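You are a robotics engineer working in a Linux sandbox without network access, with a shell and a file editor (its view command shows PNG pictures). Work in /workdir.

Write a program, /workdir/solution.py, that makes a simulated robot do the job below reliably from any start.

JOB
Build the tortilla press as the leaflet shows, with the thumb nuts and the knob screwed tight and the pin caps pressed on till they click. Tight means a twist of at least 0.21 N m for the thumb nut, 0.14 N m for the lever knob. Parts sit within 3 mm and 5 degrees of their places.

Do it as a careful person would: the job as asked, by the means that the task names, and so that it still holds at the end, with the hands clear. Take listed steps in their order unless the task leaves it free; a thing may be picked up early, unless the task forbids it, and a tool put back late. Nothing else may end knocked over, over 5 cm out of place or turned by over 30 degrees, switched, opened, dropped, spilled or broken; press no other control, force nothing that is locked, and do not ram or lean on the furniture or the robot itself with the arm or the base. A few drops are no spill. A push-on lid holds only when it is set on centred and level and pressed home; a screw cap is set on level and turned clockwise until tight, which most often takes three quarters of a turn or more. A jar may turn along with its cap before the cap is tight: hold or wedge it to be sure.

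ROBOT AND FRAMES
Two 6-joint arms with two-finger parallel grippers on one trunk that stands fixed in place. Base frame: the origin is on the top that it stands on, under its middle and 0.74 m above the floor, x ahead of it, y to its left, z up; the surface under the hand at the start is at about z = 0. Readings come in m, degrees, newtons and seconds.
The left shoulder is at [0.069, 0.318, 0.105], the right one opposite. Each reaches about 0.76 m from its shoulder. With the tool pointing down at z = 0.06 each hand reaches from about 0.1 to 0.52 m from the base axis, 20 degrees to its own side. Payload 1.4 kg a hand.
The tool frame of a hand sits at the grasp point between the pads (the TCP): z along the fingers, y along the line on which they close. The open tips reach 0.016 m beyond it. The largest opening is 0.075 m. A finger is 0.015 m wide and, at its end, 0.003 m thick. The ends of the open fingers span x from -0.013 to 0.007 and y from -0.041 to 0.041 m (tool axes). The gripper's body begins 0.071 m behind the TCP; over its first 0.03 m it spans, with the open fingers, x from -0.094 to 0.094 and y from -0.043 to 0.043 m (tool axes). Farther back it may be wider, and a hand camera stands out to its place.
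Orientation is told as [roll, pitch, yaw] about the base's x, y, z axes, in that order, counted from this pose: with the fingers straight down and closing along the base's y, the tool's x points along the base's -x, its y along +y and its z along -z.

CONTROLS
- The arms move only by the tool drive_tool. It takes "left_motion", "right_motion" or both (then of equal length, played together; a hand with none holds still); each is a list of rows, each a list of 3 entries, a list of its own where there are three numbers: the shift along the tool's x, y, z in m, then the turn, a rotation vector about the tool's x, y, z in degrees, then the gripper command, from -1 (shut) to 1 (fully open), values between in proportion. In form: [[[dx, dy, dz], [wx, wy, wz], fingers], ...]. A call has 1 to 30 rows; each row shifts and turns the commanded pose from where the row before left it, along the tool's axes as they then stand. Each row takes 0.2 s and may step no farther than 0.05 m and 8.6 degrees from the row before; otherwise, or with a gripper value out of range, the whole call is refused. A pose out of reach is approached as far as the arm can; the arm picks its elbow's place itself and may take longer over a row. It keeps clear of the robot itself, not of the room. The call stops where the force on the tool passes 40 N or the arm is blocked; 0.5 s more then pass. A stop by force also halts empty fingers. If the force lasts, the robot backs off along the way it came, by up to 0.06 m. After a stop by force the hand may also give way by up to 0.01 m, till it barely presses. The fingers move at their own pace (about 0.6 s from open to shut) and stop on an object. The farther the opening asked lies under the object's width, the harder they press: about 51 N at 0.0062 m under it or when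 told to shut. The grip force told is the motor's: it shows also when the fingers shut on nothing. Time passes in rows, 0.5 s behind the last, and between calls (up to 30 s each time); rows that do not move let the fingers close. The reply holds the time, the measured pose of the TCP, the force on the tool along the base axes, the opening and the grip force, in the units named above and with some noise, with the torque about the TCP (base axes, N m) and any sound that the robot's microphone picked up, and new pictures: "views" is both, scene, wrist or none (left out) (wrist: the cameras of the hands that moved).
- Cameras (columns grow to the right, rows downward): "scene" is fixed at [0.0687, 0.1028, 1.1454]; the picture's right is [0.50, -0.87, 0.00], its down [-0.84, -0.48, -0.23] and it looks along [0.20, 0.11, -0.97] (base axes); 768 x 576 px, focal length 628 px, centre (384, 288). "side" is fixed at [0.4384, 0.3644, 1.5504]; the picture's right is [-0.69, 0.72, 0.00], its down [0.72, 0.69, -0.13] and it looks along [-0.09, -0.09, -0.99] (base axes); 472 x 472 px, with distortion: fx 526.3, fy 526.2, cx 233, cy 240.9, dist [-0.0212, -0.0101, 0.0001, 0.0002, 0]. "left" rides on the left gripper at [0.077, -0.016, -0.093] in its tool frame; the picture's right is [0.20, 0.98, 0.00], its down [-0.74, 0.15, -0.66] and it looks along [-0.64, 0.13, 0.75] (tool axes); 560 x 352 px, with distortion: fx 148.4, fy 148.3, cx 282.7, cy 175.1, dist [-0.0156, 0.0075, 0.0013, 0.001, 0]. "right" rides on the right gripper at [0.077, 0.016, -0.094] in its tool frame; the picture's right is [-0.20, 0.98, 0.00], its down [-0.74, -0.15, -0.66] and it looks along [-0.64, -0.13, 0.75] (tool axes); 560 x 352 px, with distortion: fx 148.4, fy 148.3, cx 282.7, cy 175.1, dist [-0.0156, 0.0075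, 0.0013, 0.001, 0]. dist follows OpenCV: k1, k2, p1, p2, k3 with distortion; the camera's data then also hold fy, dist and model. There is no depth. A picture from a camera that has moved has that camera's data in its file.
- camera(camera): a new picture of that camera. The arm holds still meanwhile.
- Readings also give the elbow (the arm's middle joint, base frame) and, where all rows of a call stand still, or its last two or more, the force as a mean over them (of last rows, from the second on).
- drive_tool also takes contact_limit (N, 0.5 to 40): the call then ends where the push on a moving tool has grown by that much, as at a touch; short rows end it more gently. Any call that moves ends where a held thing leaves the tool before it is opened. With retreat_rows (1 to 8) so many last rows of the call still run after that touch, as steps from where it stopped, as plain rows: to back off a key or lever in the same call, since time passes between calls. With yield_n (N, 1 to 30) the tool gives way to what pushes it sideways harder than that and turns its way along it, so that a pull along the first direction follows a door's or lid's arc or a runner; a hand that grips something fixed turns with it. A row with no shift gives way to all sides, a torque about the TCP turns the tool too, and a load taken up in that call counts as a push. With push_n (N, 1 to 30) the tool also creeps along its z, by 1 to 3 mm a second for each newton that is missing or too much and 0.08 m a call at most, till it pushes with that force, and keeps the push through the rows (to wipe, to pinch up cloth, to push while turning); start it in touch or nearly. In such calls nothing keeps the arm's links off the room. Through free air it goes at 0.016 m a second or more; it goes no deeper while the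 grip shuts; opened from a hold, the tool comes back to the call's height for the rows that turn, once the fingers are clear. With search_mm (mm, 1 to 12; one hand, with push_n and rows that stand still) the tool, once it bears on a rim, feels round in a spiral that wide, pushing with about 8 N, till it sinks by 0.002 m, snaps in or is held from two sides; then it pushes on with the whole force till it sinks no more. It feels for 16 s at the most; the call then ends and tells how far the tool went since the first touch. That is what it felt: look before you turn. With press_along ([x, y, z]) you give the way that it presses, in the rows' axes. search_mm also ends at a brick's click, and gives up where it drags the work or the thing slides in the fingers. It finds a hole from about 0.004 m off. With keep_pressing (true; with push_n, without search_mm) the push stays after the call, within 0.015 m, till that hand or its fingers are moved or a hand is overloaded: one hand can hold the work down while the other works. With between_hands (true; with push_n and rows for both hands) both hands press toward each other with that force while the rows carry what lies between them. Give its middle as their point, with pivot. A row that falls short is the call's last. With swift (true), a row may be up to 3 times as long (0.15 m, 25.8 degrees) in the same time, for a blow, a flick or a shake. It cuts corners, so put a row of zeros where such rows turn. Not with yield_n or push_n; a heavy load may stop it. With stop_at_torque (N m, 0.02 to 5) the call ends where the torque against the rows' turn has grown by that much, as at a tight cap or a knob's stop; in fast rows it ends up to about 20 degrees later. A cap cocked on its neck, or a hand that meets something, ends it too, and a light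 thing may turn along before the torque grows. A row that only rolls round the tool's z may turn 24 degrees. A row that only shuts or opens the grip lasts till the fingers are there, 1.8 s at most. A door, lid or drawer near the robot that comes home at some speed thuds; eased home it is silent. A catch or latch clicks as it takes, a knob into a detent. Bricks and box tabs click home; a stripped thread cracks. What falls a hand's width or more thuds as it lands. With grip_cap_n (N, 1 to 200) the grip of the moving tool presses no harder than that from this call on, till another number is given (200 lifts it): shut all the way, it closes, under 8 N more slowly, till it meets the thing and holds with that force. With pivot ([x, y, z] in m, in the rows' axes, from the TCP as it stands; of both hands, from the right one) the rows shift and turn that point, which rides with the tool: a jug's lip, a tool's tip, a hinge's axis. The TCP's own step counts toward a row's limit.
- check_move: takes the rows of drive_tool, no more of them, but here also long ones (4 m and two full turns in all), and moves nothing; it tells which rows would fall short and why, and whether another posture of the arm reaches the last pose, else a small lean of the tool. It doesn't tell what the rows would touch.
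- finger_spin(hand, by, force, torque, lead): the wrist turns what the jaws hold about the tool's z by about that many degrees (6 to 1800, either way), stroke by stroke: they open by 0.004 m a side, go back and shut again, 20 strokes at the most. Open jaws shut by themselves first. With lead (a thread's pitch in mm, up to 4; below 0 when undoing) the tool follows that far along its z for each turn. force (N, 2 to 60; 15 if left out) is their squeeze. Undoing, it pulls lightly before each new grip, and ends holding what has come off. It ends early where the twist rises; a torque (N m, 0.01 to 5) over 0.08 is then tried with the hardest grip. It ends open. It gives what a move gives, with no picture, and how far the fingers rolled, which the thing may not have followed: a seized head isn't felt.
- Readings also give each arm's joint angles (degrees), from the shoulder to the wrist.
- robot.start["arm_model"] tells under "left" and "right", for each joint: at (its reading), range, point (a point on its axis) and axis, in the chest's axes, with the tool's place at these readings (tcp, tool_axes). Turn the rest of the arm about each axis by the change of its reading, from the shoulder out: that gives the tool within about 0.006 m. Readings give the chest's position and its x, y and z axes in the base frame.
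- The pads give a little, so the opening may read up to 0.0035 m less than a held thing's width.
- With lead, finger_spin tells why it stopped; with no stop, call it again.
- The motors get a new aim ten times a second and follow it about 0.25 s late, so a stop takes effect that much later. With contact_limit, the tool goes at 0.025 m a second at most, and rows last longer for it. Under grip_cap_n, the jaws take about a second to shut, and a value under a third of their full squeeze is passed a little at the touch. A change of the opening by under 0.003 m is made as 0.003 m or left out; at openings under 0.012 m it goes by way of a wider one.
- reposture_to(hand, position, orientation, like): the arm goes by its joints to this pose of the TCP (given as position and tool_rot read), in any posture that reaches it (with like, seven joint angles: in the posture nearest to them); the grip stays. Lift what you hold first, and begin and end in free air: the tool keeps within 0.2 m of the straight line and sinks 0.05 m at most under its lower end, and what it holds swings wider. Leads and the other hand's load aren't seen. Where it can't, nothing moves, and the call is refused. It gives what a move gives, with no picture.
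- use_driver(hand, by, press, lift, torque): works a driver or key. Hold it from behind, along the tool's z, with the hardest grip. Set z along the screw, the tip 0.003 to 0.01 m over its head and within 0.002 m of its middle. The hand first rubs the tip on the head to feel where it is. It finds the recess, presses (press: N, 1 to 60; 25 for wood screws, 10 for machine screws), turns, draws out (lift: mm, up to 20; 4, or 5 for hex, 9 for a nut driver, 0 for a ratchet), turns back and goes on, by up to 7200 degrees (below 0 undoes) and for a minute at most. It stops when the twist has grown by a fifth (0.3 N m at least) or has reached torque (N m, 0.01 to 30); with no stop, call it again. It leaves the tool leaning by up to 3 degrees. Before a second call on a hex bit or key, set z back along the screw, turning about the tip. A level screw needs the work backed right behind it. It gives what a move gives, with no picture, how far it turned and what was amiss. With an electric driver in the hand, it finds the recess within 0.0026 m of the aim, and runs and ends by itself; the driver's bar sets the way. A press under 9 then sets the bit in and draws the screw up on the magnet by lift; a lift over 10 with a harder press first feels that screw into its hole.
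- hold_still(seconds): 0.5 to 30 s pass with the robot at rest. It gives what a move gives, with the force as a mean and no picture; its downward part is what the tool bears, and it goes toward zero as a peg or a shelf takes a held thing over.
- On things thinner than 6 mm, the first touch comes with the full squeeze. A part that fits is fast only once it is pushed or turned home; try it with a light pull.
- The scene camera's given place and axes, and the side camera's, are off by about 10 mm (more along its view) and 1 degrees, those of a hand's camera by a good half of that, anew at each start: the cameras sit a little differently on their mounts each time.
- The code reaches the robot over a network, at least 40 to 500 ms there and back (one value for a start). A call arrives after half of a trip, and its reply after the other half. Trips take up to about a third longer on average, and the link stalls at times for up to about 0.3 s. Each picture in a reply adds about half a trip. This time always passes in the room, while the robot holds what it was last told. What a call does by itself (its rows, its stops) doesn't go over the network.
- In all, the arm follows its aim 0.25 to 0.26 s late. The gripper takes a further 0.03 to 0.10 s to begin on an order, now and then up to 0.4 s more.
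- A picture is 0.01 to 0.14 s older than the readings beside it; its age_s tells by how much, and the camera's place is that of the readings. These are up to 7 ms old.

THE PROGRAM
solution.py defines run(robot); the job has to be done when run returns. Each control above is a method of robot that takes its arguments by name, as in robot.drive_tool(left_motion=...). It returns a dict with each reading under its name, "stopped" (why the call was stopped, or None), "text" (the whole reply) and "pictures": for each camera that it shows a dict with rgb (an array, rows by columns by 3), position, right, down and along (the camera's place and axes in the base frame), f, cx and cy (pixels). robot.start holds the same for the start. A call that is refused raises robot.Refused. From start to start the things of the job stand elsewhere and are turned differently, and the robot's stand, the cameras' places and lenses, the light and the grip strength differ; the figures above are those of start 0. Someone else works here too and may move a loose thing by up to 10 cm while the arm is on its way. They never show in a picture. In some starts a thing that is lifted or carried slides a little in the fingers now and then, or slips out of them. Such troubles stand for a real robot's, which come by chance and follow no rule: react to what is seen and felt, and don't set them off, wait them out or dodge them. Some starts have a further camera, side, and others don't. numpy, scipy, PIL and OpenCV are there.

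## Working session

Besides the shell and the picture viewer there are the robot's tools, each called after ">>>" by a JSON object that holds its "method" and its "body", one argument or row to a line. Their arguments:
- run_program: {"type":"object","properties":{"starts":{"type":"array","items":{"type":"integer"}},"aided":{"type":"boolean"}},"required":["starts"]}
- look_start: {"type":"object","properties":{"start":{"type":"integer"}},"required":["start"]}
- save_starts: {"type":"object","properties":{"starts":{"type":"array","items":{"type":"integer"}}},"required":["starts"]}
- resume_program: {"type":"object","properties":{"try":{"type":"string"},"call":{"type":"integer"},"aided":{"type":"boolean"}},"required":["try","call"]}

Start 0 reads:
t: 0.0
left_position: [0.1873, 0.6288, 0.1111]
left_tool_rot: [0.9, 0.4, 0.0]
left_wrist_force: [0.1, -1.3, -0.1]
left_wrist_torque: [-0.02, 0.03, 0.0]
left_width: 0.075
left_finger_force: 0.2
left_joint angles: [-62.2, 21.3, 0.0, 82.4, 75.7, 90.7, -62.1]
left_elbow: [0.1139, 0.4029, 0.3511]
right_position: [0.3965, -0.2962, 0.1214]
right_tool_rot: [0.4, 2.1, 0.0]
right_wrist_force: [-0.4, 0.7, 1.1]
right_wrist_torque: [0.02, 0.03, -0.02]
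right_width: 0.075
right_finger_force: 0.0
right_joint angles: [0.4, 26.5, 0.0, 73.0, 82.6, 89.6, 0.4]
right_elbow: [0.198, -0.2991, 0.341]
chest position: [0.0001, -0.0, 0.1051]
chest axes: [[1.0, 0.0, 0.0], [0.0, 1.0, 0.0], [0.0, 0.0, 1.0]]
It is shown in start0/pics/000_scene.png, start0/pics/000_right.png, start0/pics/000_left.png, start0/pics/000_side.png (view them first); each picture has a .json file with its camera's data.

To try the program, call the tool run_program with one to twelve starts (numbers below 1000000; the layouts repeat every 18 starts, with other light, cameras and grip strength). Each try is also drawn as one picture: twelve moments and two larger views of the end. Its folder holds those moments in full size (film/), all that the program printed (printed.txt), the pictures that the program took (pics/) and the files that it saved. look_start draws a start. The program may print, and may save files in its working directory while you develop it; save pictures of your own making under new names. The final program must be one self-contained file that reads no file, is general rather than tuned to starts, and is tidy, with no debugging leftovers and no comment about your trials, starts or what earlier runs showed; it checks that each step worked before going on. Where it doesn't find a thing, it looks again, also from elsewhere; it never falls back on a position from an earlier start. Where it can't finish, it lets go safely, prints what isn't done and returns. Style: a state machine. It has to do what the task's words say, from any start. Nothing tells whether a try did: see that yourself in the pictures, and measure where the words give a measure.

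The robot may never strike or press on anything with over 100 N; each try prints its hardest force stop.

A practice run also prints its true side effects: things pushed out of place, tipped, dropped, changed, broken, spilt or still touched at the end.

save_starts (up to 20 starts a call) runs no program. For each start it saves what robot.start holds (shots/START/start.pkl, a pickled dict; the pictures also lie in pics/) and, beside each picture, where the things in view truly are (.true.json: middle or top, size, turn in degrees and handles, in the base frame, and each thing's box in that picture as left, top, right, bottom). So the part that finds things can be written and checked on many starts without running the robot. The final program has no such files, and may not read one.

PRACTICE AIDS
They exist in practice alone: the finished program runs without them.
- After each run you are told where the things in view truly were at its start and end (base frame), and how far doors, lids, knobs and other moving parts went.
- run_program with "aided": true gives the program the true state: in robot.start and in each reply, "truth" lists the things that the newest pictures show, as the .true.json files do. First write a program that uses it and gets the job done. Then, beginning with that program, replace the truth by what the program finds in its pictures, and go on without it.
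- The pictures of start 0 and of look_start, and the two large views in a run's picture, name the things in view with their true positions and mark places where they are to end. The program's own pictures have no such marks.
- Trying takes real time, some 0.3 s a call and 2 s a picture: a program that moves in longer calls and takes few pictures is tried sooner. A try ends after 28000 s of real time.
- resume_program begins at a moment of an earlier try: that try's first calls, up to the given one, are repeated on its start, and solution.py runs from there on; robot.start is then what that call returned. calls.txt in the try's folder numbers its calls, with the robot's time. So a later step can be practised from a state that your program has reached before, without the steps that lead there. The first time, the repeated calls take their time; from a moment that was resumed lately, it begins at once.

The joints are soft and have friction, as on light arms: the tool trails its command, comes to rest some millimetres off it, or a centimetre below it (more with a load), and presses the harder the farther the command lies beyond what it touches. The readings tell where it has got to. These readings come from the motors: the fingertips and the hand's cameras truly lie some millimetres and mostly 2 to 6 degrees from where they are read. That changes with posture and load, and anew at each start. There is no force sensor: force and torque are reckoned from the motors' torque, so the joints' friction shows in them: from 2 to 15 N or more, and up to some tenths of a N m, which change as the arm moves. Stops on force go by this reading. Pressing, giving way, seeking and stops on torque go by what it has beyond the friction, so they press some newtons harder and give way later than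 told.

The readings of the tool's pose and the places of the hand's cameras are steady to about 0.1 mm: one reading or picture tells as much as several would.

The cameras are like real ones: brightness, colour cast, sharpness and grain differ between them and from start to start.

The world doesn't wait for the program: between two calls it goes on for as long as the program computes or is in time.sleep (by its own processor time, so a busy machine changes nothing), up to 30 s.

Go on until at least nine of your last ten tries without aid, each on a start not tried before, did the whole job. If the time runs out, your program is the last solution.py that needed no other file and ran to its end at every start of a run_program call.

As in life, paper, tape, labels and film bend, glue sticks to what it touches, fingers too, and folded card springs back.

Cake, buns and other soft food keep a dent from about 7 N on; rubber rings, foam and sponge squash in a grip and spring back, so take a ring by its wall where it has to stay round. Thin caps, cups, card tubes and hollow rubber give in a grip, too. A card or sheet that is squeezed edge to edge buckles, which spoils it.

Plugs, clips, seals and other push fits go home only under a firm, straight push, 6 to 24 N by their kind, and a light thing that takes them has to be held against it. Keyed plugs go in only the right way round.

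```bash
cd /workdir; ls -laR . | head -50; cat start0/pics/*.json; nproc; free -g
```

```text
.:
total 16
drwxr-xr-x  4 agent agent 4096 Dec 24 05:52 .
drwxr-xr-x 22 root  root  4096 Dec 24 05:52 ..
drwxr-xr-x  2 agent agent 4096 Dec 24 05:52 pics
drwxr-xr-x  3 agent agent 4096 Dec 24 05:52 start0

./pics:
total 8
drwxr-xr-x 2 agent agent 4096 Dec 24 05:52 .
drwxr-xr-x 4 agent agent 4096 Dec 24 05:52 ..

./start0:
total 12
drwxr-xr-x 3 agent agent 4096 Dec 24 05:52 .
drwxr-xr-x 4 agent agent 4096 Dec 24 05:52 ..
drwxr-xr-x 2 agent agent 4096 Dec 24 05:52 pics

./start0/pics:
total 1428
drwxr-xr-x 2 agent agent   4096 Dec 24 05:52 .
drwxr-xr-x 3 agent agent   4096 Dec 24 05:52 ..
-rw-r--r-- 1 agent agent    274 Jan  1  1970 000_left.json
-rw-r--r-- 1 agent agent 274633 Jan  1  1970 000_left.png
-rw-r--r-- 1 agent agent    274 Jan  1  1970 000_right.json
-rw-r--r-- 1 agent agent 272700 Jan  1  1970 000_right.png
-rw-r--r-- 1 agent agent    198 Jan  1  1970 000_scene.json
-rw-r--r-- 1 agent agent 588969 Jan  1  1970 000_scene.png
-rw-r--r-- 1 agent agent    275 Jan  1  1970 000_side.json
-rw-r--r-- 1 agent agent 293500 Jan  1  1970 000_side.png
{"position": [0.1105, 0.611, 0.2043], "right": [-0.2043, 0.9787, 0.0158], "down": [0.7419, 0.1443, 0.6547], "along": [0.6385, 0.1455, -0.7557], "f": 148.4, "cx": 282.7, "cy": 175.1, "fy": 148.3, "dist": [-0.0156, 0.0075, 0.0013, 0.001, 0], "model": "radial", "age_s": 0.027}{"position": [0.323, -0.2817, 0.2187], "right": [0.2018, 0.9794, -0.0002], "down": [0.762, -0.1569, 0.6282], "along": [0.6153, -0.127, -0.778], "f": 148.4, "cx": 282.7, "cy": 175.1, "fy": 148.3, "dist": [-0.0156, 0.0075, 0.0013, 0.001, 0], "model": "radial", "age_s": 0.028}{"position": [0.0687, 0.1028, 1.1454], "right": [0.4977, -0.8673, 0.0], "down": [-0.8442, -0.4845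, -0.2294], "along": [0.1989, 0.1142, -0.9733], "f": 627.8, "cx": 384.0, "cy": 288.0, "age_s": 0.094}{"position": [0.4384, 0.3644, 1.5504], "right": [-0.6926, 0.7213, 0.0], "down": [0.7155, 0.687, -0.1271], "along": [-0.0917, -0.088, -0.9919], "f": 526.3, "cx": 233.0, "cy": 240.9, "fy": 526.2, "dist": [-0.0212, -0.0101, 0.0001, 0.0002, 0], "model": "radial", "age_s": 0.104}2
               total        used        free      shared  buff/cache   available
Mem:               3           0           3           0           0           3
Swap:              0           0           0
```

View /workdir/start0/pics/000_scene.png

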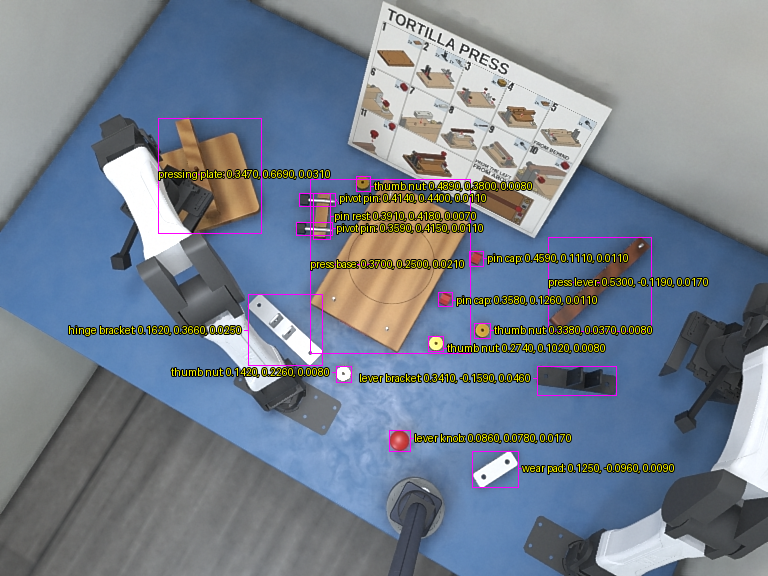

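View /workdir/start0/pics/000_right.png

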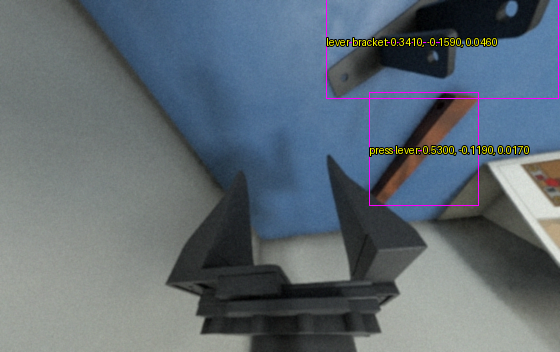

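View /workdir/start0/pics/000_left.png

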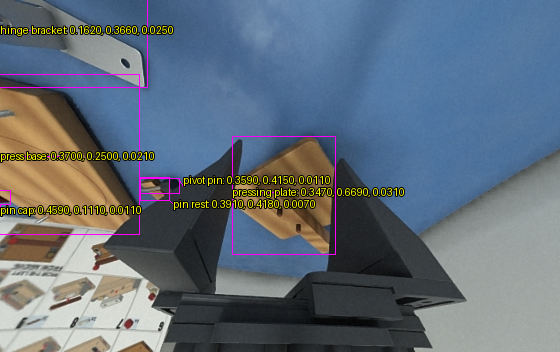

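View /workdir/start0/pics/000_side.png

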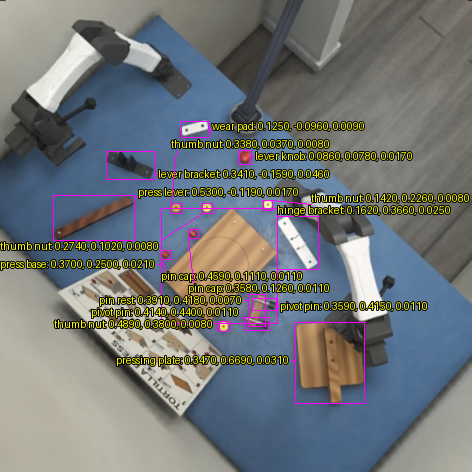

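>>> {"method": "save_starts", "body": {
  "starts": [0,1,2,3,4,5,6,7,8,9,10,11,12,13,14,15,16,17]
}}

```text
shots/0: start.pkl, pics/000_scene.true.json, pics/000_right.true.json, pics/000_left.true.json, pics/000_side.true.json
shots/1: start.pkl, pics/000_scene.true.json, pics/000_right.true.json, pics/000_left.true.json, pics/000_side.true.json
shots/2: start.pkl, pics/000_scene.true.json, pics/000_right.true.json, pics/000_left.true.json, pics/000_side.true.json
shots/3: start.pkl, pics/000_scene.true.json, pics/000_right.true.json, pics/000_left.true.json, pics/000_side.true.json
shots/4: start.pkl, pics/000_scene.true.json, pics/000_right.true.json, pics/000_left.true.json, pics/000_side.true.json
shots/5: start.pkl, pics/000_scene.true.json, pics/000_right.true.json, pics/000_left.true.json, pics/000_side.true.json
shots/6: start.pkl, pics/000_scene.true.json, pics/000_right.true.json, pics/000_left.true.json, pics/000_side.true.json
shots/7: start.pkl, pics/000_scene.true.json, pics/000_right.true.json, pics/000_left.true.json, pics/000_side.true.json
shots/8: start.pkl, pics/000_scene.true.json, pics/000_right.true.json, pics/000_left.true.json, pics/000_side.true.json
shots/9: start.pkl, pics/000_scene.true.json, pics/000_right.true.json, pics/000_left.true.json, pics/000_side.true.json
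shots/10: start.pkl, pics/000_scene.true.json, pics/000_right.true.json, pics/000_left.true.json, pics/000_side.true.json
shots/11: start.pkl, pics/000_scene.true.json, pics/000_right.true.json, pics/000_left.true.json, pics/000_side.true.json
shots/12: start.pkl, pics/000_scene.true.json, pics/000_right.true.json, pics/000_left.true.json, pics/000_side.true.json
shots/13: start.pkl, pics/000_scene.true.json, pics/000_right.true.json, pics/000_left.true.json, pics/000_side.true.json
shots/14: start.pkl, pics/000_scene.true.json, pics/000_right.true.json, pics/000_left.true.json, pics/000_side.true.json
shots/15: start.pkl, pics/000_scene.true.json, pics/000_right.true.json, pics/000_left.true.json, pics/000_side.true.json
shots/16: start.pkl, pics/000_scene.true.json, pics/000_right.true.json, pics/000_left.true.json, pics/000_side.true.json
shots/17: start.pkl, pics/000_scene.true.json, pics/000_right.true.json, pics/000_left.true.json, pics/000_side.true.json
```

```bash
cd /workdir; ls -R shots/0; cat shots/0/pics/000_scene.true.json; python3 -c "
import pickle
d=pickle.load(open('shots/0/start.pkl','rb'))
for k,v in d.items():
    if k=='pictures':
        for c,p in v.items(): print(c,{a:(b if a!='rgb' else b.shape) for a,b in p.items()})
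    else: print(k,repr(v))
"; python3 -V; pip list 2>/dev/null; which gcc g++ cc clang
```

```text
shots/0:
pics
start.pkl

shots/0/pics:
000_left.json
000_left.png
000_left.true.json
000_right.json
000_right.png
000_right.true.json
000_scene.json
000_scene.png
000_scene.true.json
000_side.json
000_side.png
000_side.true.json
{"time_s": 0.0, "things": [{"name": "press base", "centre": [0.37, 0.25, 0.021], "size": [0.19, 0.29, 0.041], "yaw": -91.0, "tilt": 0, "foot_top_z": [0.0, 0.041], "box": [310, 179, 470, 353]}, {"name": "hinge bracket", "centre": [0.162, 0.366, 0.025], "size": [0.168, 0.036, 0.049], "yaw": -104.0, "tilt": 0, "foot_top_z": [0.0, 0.049], "box": [248, 294, 322, 365]}, {"name": "lever bracket", "centre": [0.341, -0.159, 0.046], "size": [0.146, 0.036, 0.091], "yaw": -69.0, "tilt": 0, "foot_top_z": [0.0, 0.091], "box": [537, 366, 616, 395]}, {"name": "pressing plate", "centre": [0.347, 0.669, 0.031], "size": [0.18, 0.222, 0.062], "yaw": -42.0, "tilt": 0, "foot_top_z": [0.0, 0.062], "box": [158, 118, 261, 233]}, {"name": "pivot pin", "centre": [0.359, 0.415, 0.011], "size": [0.022, 0.022, 0.07], "yaw": 58.0, "tilt": 90, "foot_top_z": [0.0, 0.022], "box": [296, 222, 332, 235]}, {"name": "wear pad", "centre": [0.125, -0.096, 0.009], "size": [0.08, 0.028, 0.017], "yaw": -30.0, "tilt": 0, "foot_top_z": [0.0, 0.017], "box": [472, 451, 518, 487]}, {"name": "press lever", "centre": [0.53, -0.119, 0.017], "size": [0.028, 0.247, 0.033], "yaw": -110.0, "tilt": 0, "foot_top_z": [0.0, 0.033], "box": [548, 237, 651, 331]}, {"name": "pivot pin", "centre": [0.414, 0.44, 0.011], "size": [0.022, 0.022, 0.07], "yaw": 58.0, "tilt": 90, "foot_top_z": [0.0, 0.022], "box": [299, 193, 335, 206]}, {"name": "thumb nut", "centre": [0.142, 0.226, 0.008], "size": [0.028, 0.028, 0.015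], "yaw": -70.0, "tilt": 0, "foot_top_z": [0.0, 0.015], "box": [336, 366, 351, 382]}, {"name": "thumb nut", "centre": [0.489, 0.38, 0.008], "size": [0.028, 0.028, 0.015], "yaw": -109.0, "tilt": 0, "foot_top_z": [0.0, 0.015], "box": [356, 176, 370, 191]}, {"name": "thumb nut", "centre": [0.274, 0.102, 0.008], "size": [0.028, 0.028, 0.015], "yaw": -142.0, "tilt": 0, "foot_top_z": [0.0, 0.015], "box": [428, 336, 443, 351]}, {"name": "thumb nut", "centre": [0.338, 0.037, 0.008], "size": [0.028, 0.028, 0.015], "yaw": 151.0, "tilt": 0, "foot_top_z": [0.0, 0.015], "box": [474, 323, 490, 338]}, {"name": "pin cap", "centre": [0.459, 0.111, 0.011], "size": [0.022, 0.022, 0.018], "yaw": -25.0, "tilt": 90, "foot_top_z": [0.0, 0.022], "box": [469, 251, 483, 266]}, {"name": "pin cap", "centre": [0.358, 0.126, 0.011], "size": [0.022, 0.022, 0.018], "yaw": -25.0, "tilt": 90, "foot_top_z": [0.0, 0.022], "box": [438, 292, 452, 306]}, {"name": "lever knob", "centre": [0.086, 0.078, 0.017], "size": [0.036, 0.036, 0.034], "yaw": -128.0, "tilt": 0, "foot_top_z": [0.0, 0.034], "box": [389, 430, 410, 451]}, {"name": "pin rest", "centre": [0.391, 0.418, 0.007], "size": [0.024, 0.09, 0.013], "yaw": -66.0, "tilt": 0, "foot_top_z": [0.0, 0.013], "box": [313, 193, 330, 239]}]}stopped None
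text 't: 0.0\nleft_position: [0.1873, 0.6288, 0.1111]\nleft_tool_rot: [0.9, 0.4, 0.0]\nleft_wrist_force: [0.1, -1.3, -0.1]\nleft_wrist_torque: [-0.02, 0.03, 0.0]\nleft_width: 0.075\nleft_finger_force: 0.2\nleft_joint angles: [-62.2, 21.3, 0.0, 82.4, 75.7, 90.7, -62.1]\nleft_elbow: [0.1139, 0.4029, 0.3511]\nright_position: [0.3965, -0.2962, 0.1214]\nright_tool_rot: [0.4, 2.1, 0.0]\nright_wrist_force: [-0.4, 0.7, 1.1]\nright_wrist_torque: [0.02, 0.03, -0.02]\nright_width: 0.075\nright_finger_force: 0.0\nright_joint angles: [0.4, 26.5, 0.0, 73.0, 82.6, 89.6, 0.4]\nright_elbow: [0.198, -0.2991, 0.341]\nchest position: [0.0001, -0.0, 0.1051]\nchest axes: [[1.0, 0.0, 0.0], [0.0, 1.0, 0.0], [0.0, 0.0, 1.0]]'
t 0.0
left_position [0.1873, 0.6288, 0.1111]
left_tool_rot [0.9, 0.4, 0.0]
left_wrist_force [0.1, -1.3, -0.1]
left_wrist_torque [-0.02, 0.03, 0.0]
left_width 0.075
left_finger_force 0.2
left_joint angles [-62.2, 21.3, 0.0, 82.4, 75.7, 90.7, -62.1]
left_elbow [0.1139, 0.4029, 0.3511]
right_position [0.3965, -0.2962, 0.1214]
right_tool_rot [0.4, 2.1, 0.0]
right_wrist_force [-0.4, 0.7, 1.1]
right_wrist_torque [0.02, 0.03, -0.02]
right_width 0.075
right_finger_force 0.0
right_joint angles [0.4, 26.5, 0.0, 73.0, 82.6, 89.6, 0.4]
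right_elbow [0.198, -0.2991, 0.341]
chest position [0.0001, -0.0, 0.1051]
chest axes [[1.0, 0.0, 0.0], [0.0, 1.0, 0.0], [0.0, 0.0, 1.0]]
scene {'position': array([0.0687, 0.1028, 1.1454]), 'right': array([ 0.4977, -0.8673,  0.    ]), 'down': array([-0.8442, -0.4845, -0.2294]), 'along': array([ 0.1989,  0.1142, -0.9733]), 'f': 627.8, 'cx': 384.0, 'cy': 288.0, 'age_s': 0.094, 'rgb': (576, 768, 3)}
right {'position': array([ 0.323 , -0.2817,  0.2187]), 'right': array([ 2.018e-01,  9.794e-01, -2.000e-04]), 'down': array([ 0.762 , -0.1569,  0.6282]), 'along': array([ 0.6153, -0.127 , -0.778 ]), 'f': 148.4, 'cx': 282.7, 'cy': 175.1, 'fy': 148.3, 'dist': array([-0.0156,  0.0075,  0.0013,  0.001 ,  0.    ]), 'model': 'radial', 'age_s': 0.028, 'rgb': (352, 560, 3)}
left {'position': array([0.1105, 0.611 , 0.2043]), 'right': array([-0.2043,  0.9787,  0.0158]), 'down': array([0.7419, 0.1443, 0.6547]), 'along': array([ 0.6385,  0.1455, -0.7557]), 'f': 148.4, 'cx': 282.7, 'cy': 175.1, 'fy': 148.3, 'dist': array([-0.0156,  0.0075,  0.0013,  0.001 ,  0.    ]), 'model': 'radial', 'age_s': 0.027, 'rgb': (352, 560, 3)}
side {'position': array([0.4384, 0.3644, 1.5504]), 'right': array([-0.6926,  0.7213,  0.    ]), 'down': array([ 0.7155,  0.687 , -0.1271]), 'along': array([-0.0917, -0.088 , -0.9919]), 'f': 526.3, 'cx': 233.0, 'cy': 240.9, 'fy': 526.2, 'dist': array([-0.0212, -0.0101,  0.0001,  0.0002,  0.    ]), 'model': 'radial', 'age_s': 0.104, 'rgb': (472, 472, 3)}
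arm_model {'left': {'at': [-62.17, 21.34, 0.0, 82.38, 75.69, 90.73, -62.13], 'range': [[-148.0, 173.0], [-88.0, 118.0], [0.0, 0.0], [2.0, 175.0], [-88.0, 88.0], [2.0, 178.0], [-118.0, 118.0]], 'point': [[0.06, 0.3, -0.0409], [0.0694, 0.3177, 0.0], [0.0694, 0.3177, 0.0], [0.1142, 0.4026, 0.2459], [0.232, 0.6257, 0.2461], [0.2508, 0.6613, 0.1725], [0.2321, 0.6269, 0.1368]], 'axis': [[0.0, 0.0, -1.0], [-0.8843, 0.4669, 0.0], [0.0, 0.0, 0.0], [-0.8843, 0.4669, 0.0], [-0.8843, 0.4669, 0.0], [0.4669, 0.8843, 0.0103], [0.0065, -0.0151, 0.9999]], 'slides': [False, False, False, False, False, False, False], 'tcp': [0.1872, 0.6288, 0.0062], 'tool_axes': [[-1.0, -0.0008, 0.0065], [-0.0007, 0.9999, 0.0151], [-0.0065, 0.0151, -0.9999]]}, 'right': {'at': [0.4, 26.5, 0.0, 73.03, 82.6, 89.58, 0.38], 'range': [[-148.0, 173.0], [-88.0, 118.0], [0.0, 0.0], [2.0, 175.0], [-88.0, 88.0], [2.0, 178.0], [-118.0, 118.0]], 'point': [[0.06, -0.3, -0.0409], [0.08, -0.2998, 0.0], [0.08, -0.2998, 0.0], [0.1978, -0.299, 0.2363], [0.4493, -0.2973, 0.2549], [0.4861, -0.297, 0.1795], [0.4453, -0.2971, 0.1457]], 'axis': [[0.0, 0.0, 1.0], [-0.007, 1.0, 0.0], [0.0, 0.0, 0.0], [-0.007, 1.0, 0.0], [-0.007, 1.0, 0.0], [-0.9993, -0.007, 0.0371], [-0.0372, 0.007, -0.9993]], 'slides': [False, False, False, False, False, False, False], 'tcp': [0.3964, -0.2962, 0.0164], 'tool_axes': [[-0.9993, -0.0003, 0.0372], [0.0, 1.0, 0.007], [-0.0372, 0.007, -0.9993]]}}
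Python 3.13.15which: no gcc in (/usr/local/sbin:/usr/local/bin:/usr/sbin:/usr/bin:/sbin:/bin)
which: no g++ in (/usr/local/sbin:/usr/local/bin:/usr/sbin:/usr/bin:/sbin:/bin)
which: no cc in (/usr/local/sbin:/usr/local/bin:/usr/sbin:/usr/bin:/sbin:/bin)
which: no clang in (/usr/local/sbin:/usr/local/bin:/usr/sbin:/usr/bin:/sbin:/bin)
```

View /workdir/shots/0/pics/000_scene.png

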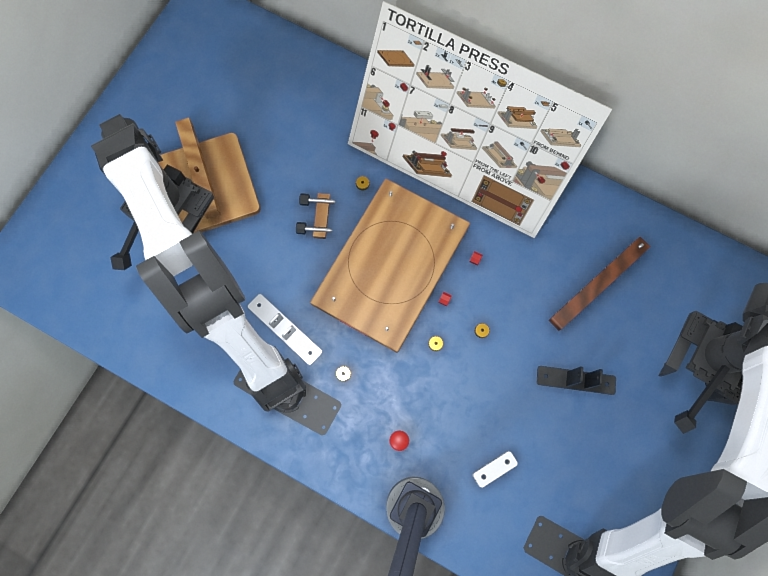

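```bash
cd /workdir; mkdir -p tmp; python3 -c "
import cv2, numpy as np
ims=[cv2.imread(f'shots/{i}/pics/000_scene.png') for i in range(18)]
print([im.shape for im in ims])
for k in range(3):
    s=ims[6*k:6*k+6]
    cv2.imwrite(f'tmp/sc{k}.png',np.vstack([np.hstack(s[:2]),np.hstack(s[2:4]),np.hstack(s[4:])]))
im=ims[0][0:245,340:620]
cv2.imwrite('tmp/leaf.png',cv2.resize(im,None,fx=5,fy=5,interpolation=cv2.INTER_CUBIC))
"; python3 -c "
import cv2,scipy,numpy,PIL; print(cv2.__version__,scipy.__version__,numpy.__version__,PIL.__version__)"; python3 -c "import mujoco"; python3 -c "import torch"; python3 -c "import matplotlib"; python3 -c "import sklearn"; python3 -c "import numba"; lscpu | head -30
```

```text
[(576, 768, 3), (576, 768, 3), (576, 768, 3), (576, 768, 3), (576, 768, 3), (576, 768, 3), (576, 768, 3), (576, 768, 3), (576, 768, 3), (576, 768, 3), (576, 768, 3), (576, 768, 3), (576, 768, 3), (576, 768, 3), (576, 768, 3), (576, 768, 3), (576, 768, 3), (576, 768, 3)]
4.12.0 1.16.1 2.3.5 12.3.0Traceback (most recent call last):
  File "<string>", line 1, in <module>
    import torch
ModuleNotFoundError: No module named 'torch'
Traceback (most recent call last):
  File "<string>", line 1, in <module>
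    import matplotlib
ModuleNotFoundError: No module named 'matplotlib'
Traceback (most recent call last):
  File "<string>", line 1, in <module>
    import sklearn
ModuleNotFoundError: No module named 'sklearn'
Traceback (most recent call last):
  File "<string>", line 1, in <module>
    import numba
ModuleNotFoundError: No module named 'numba'
bash: lscpu: command not found
```

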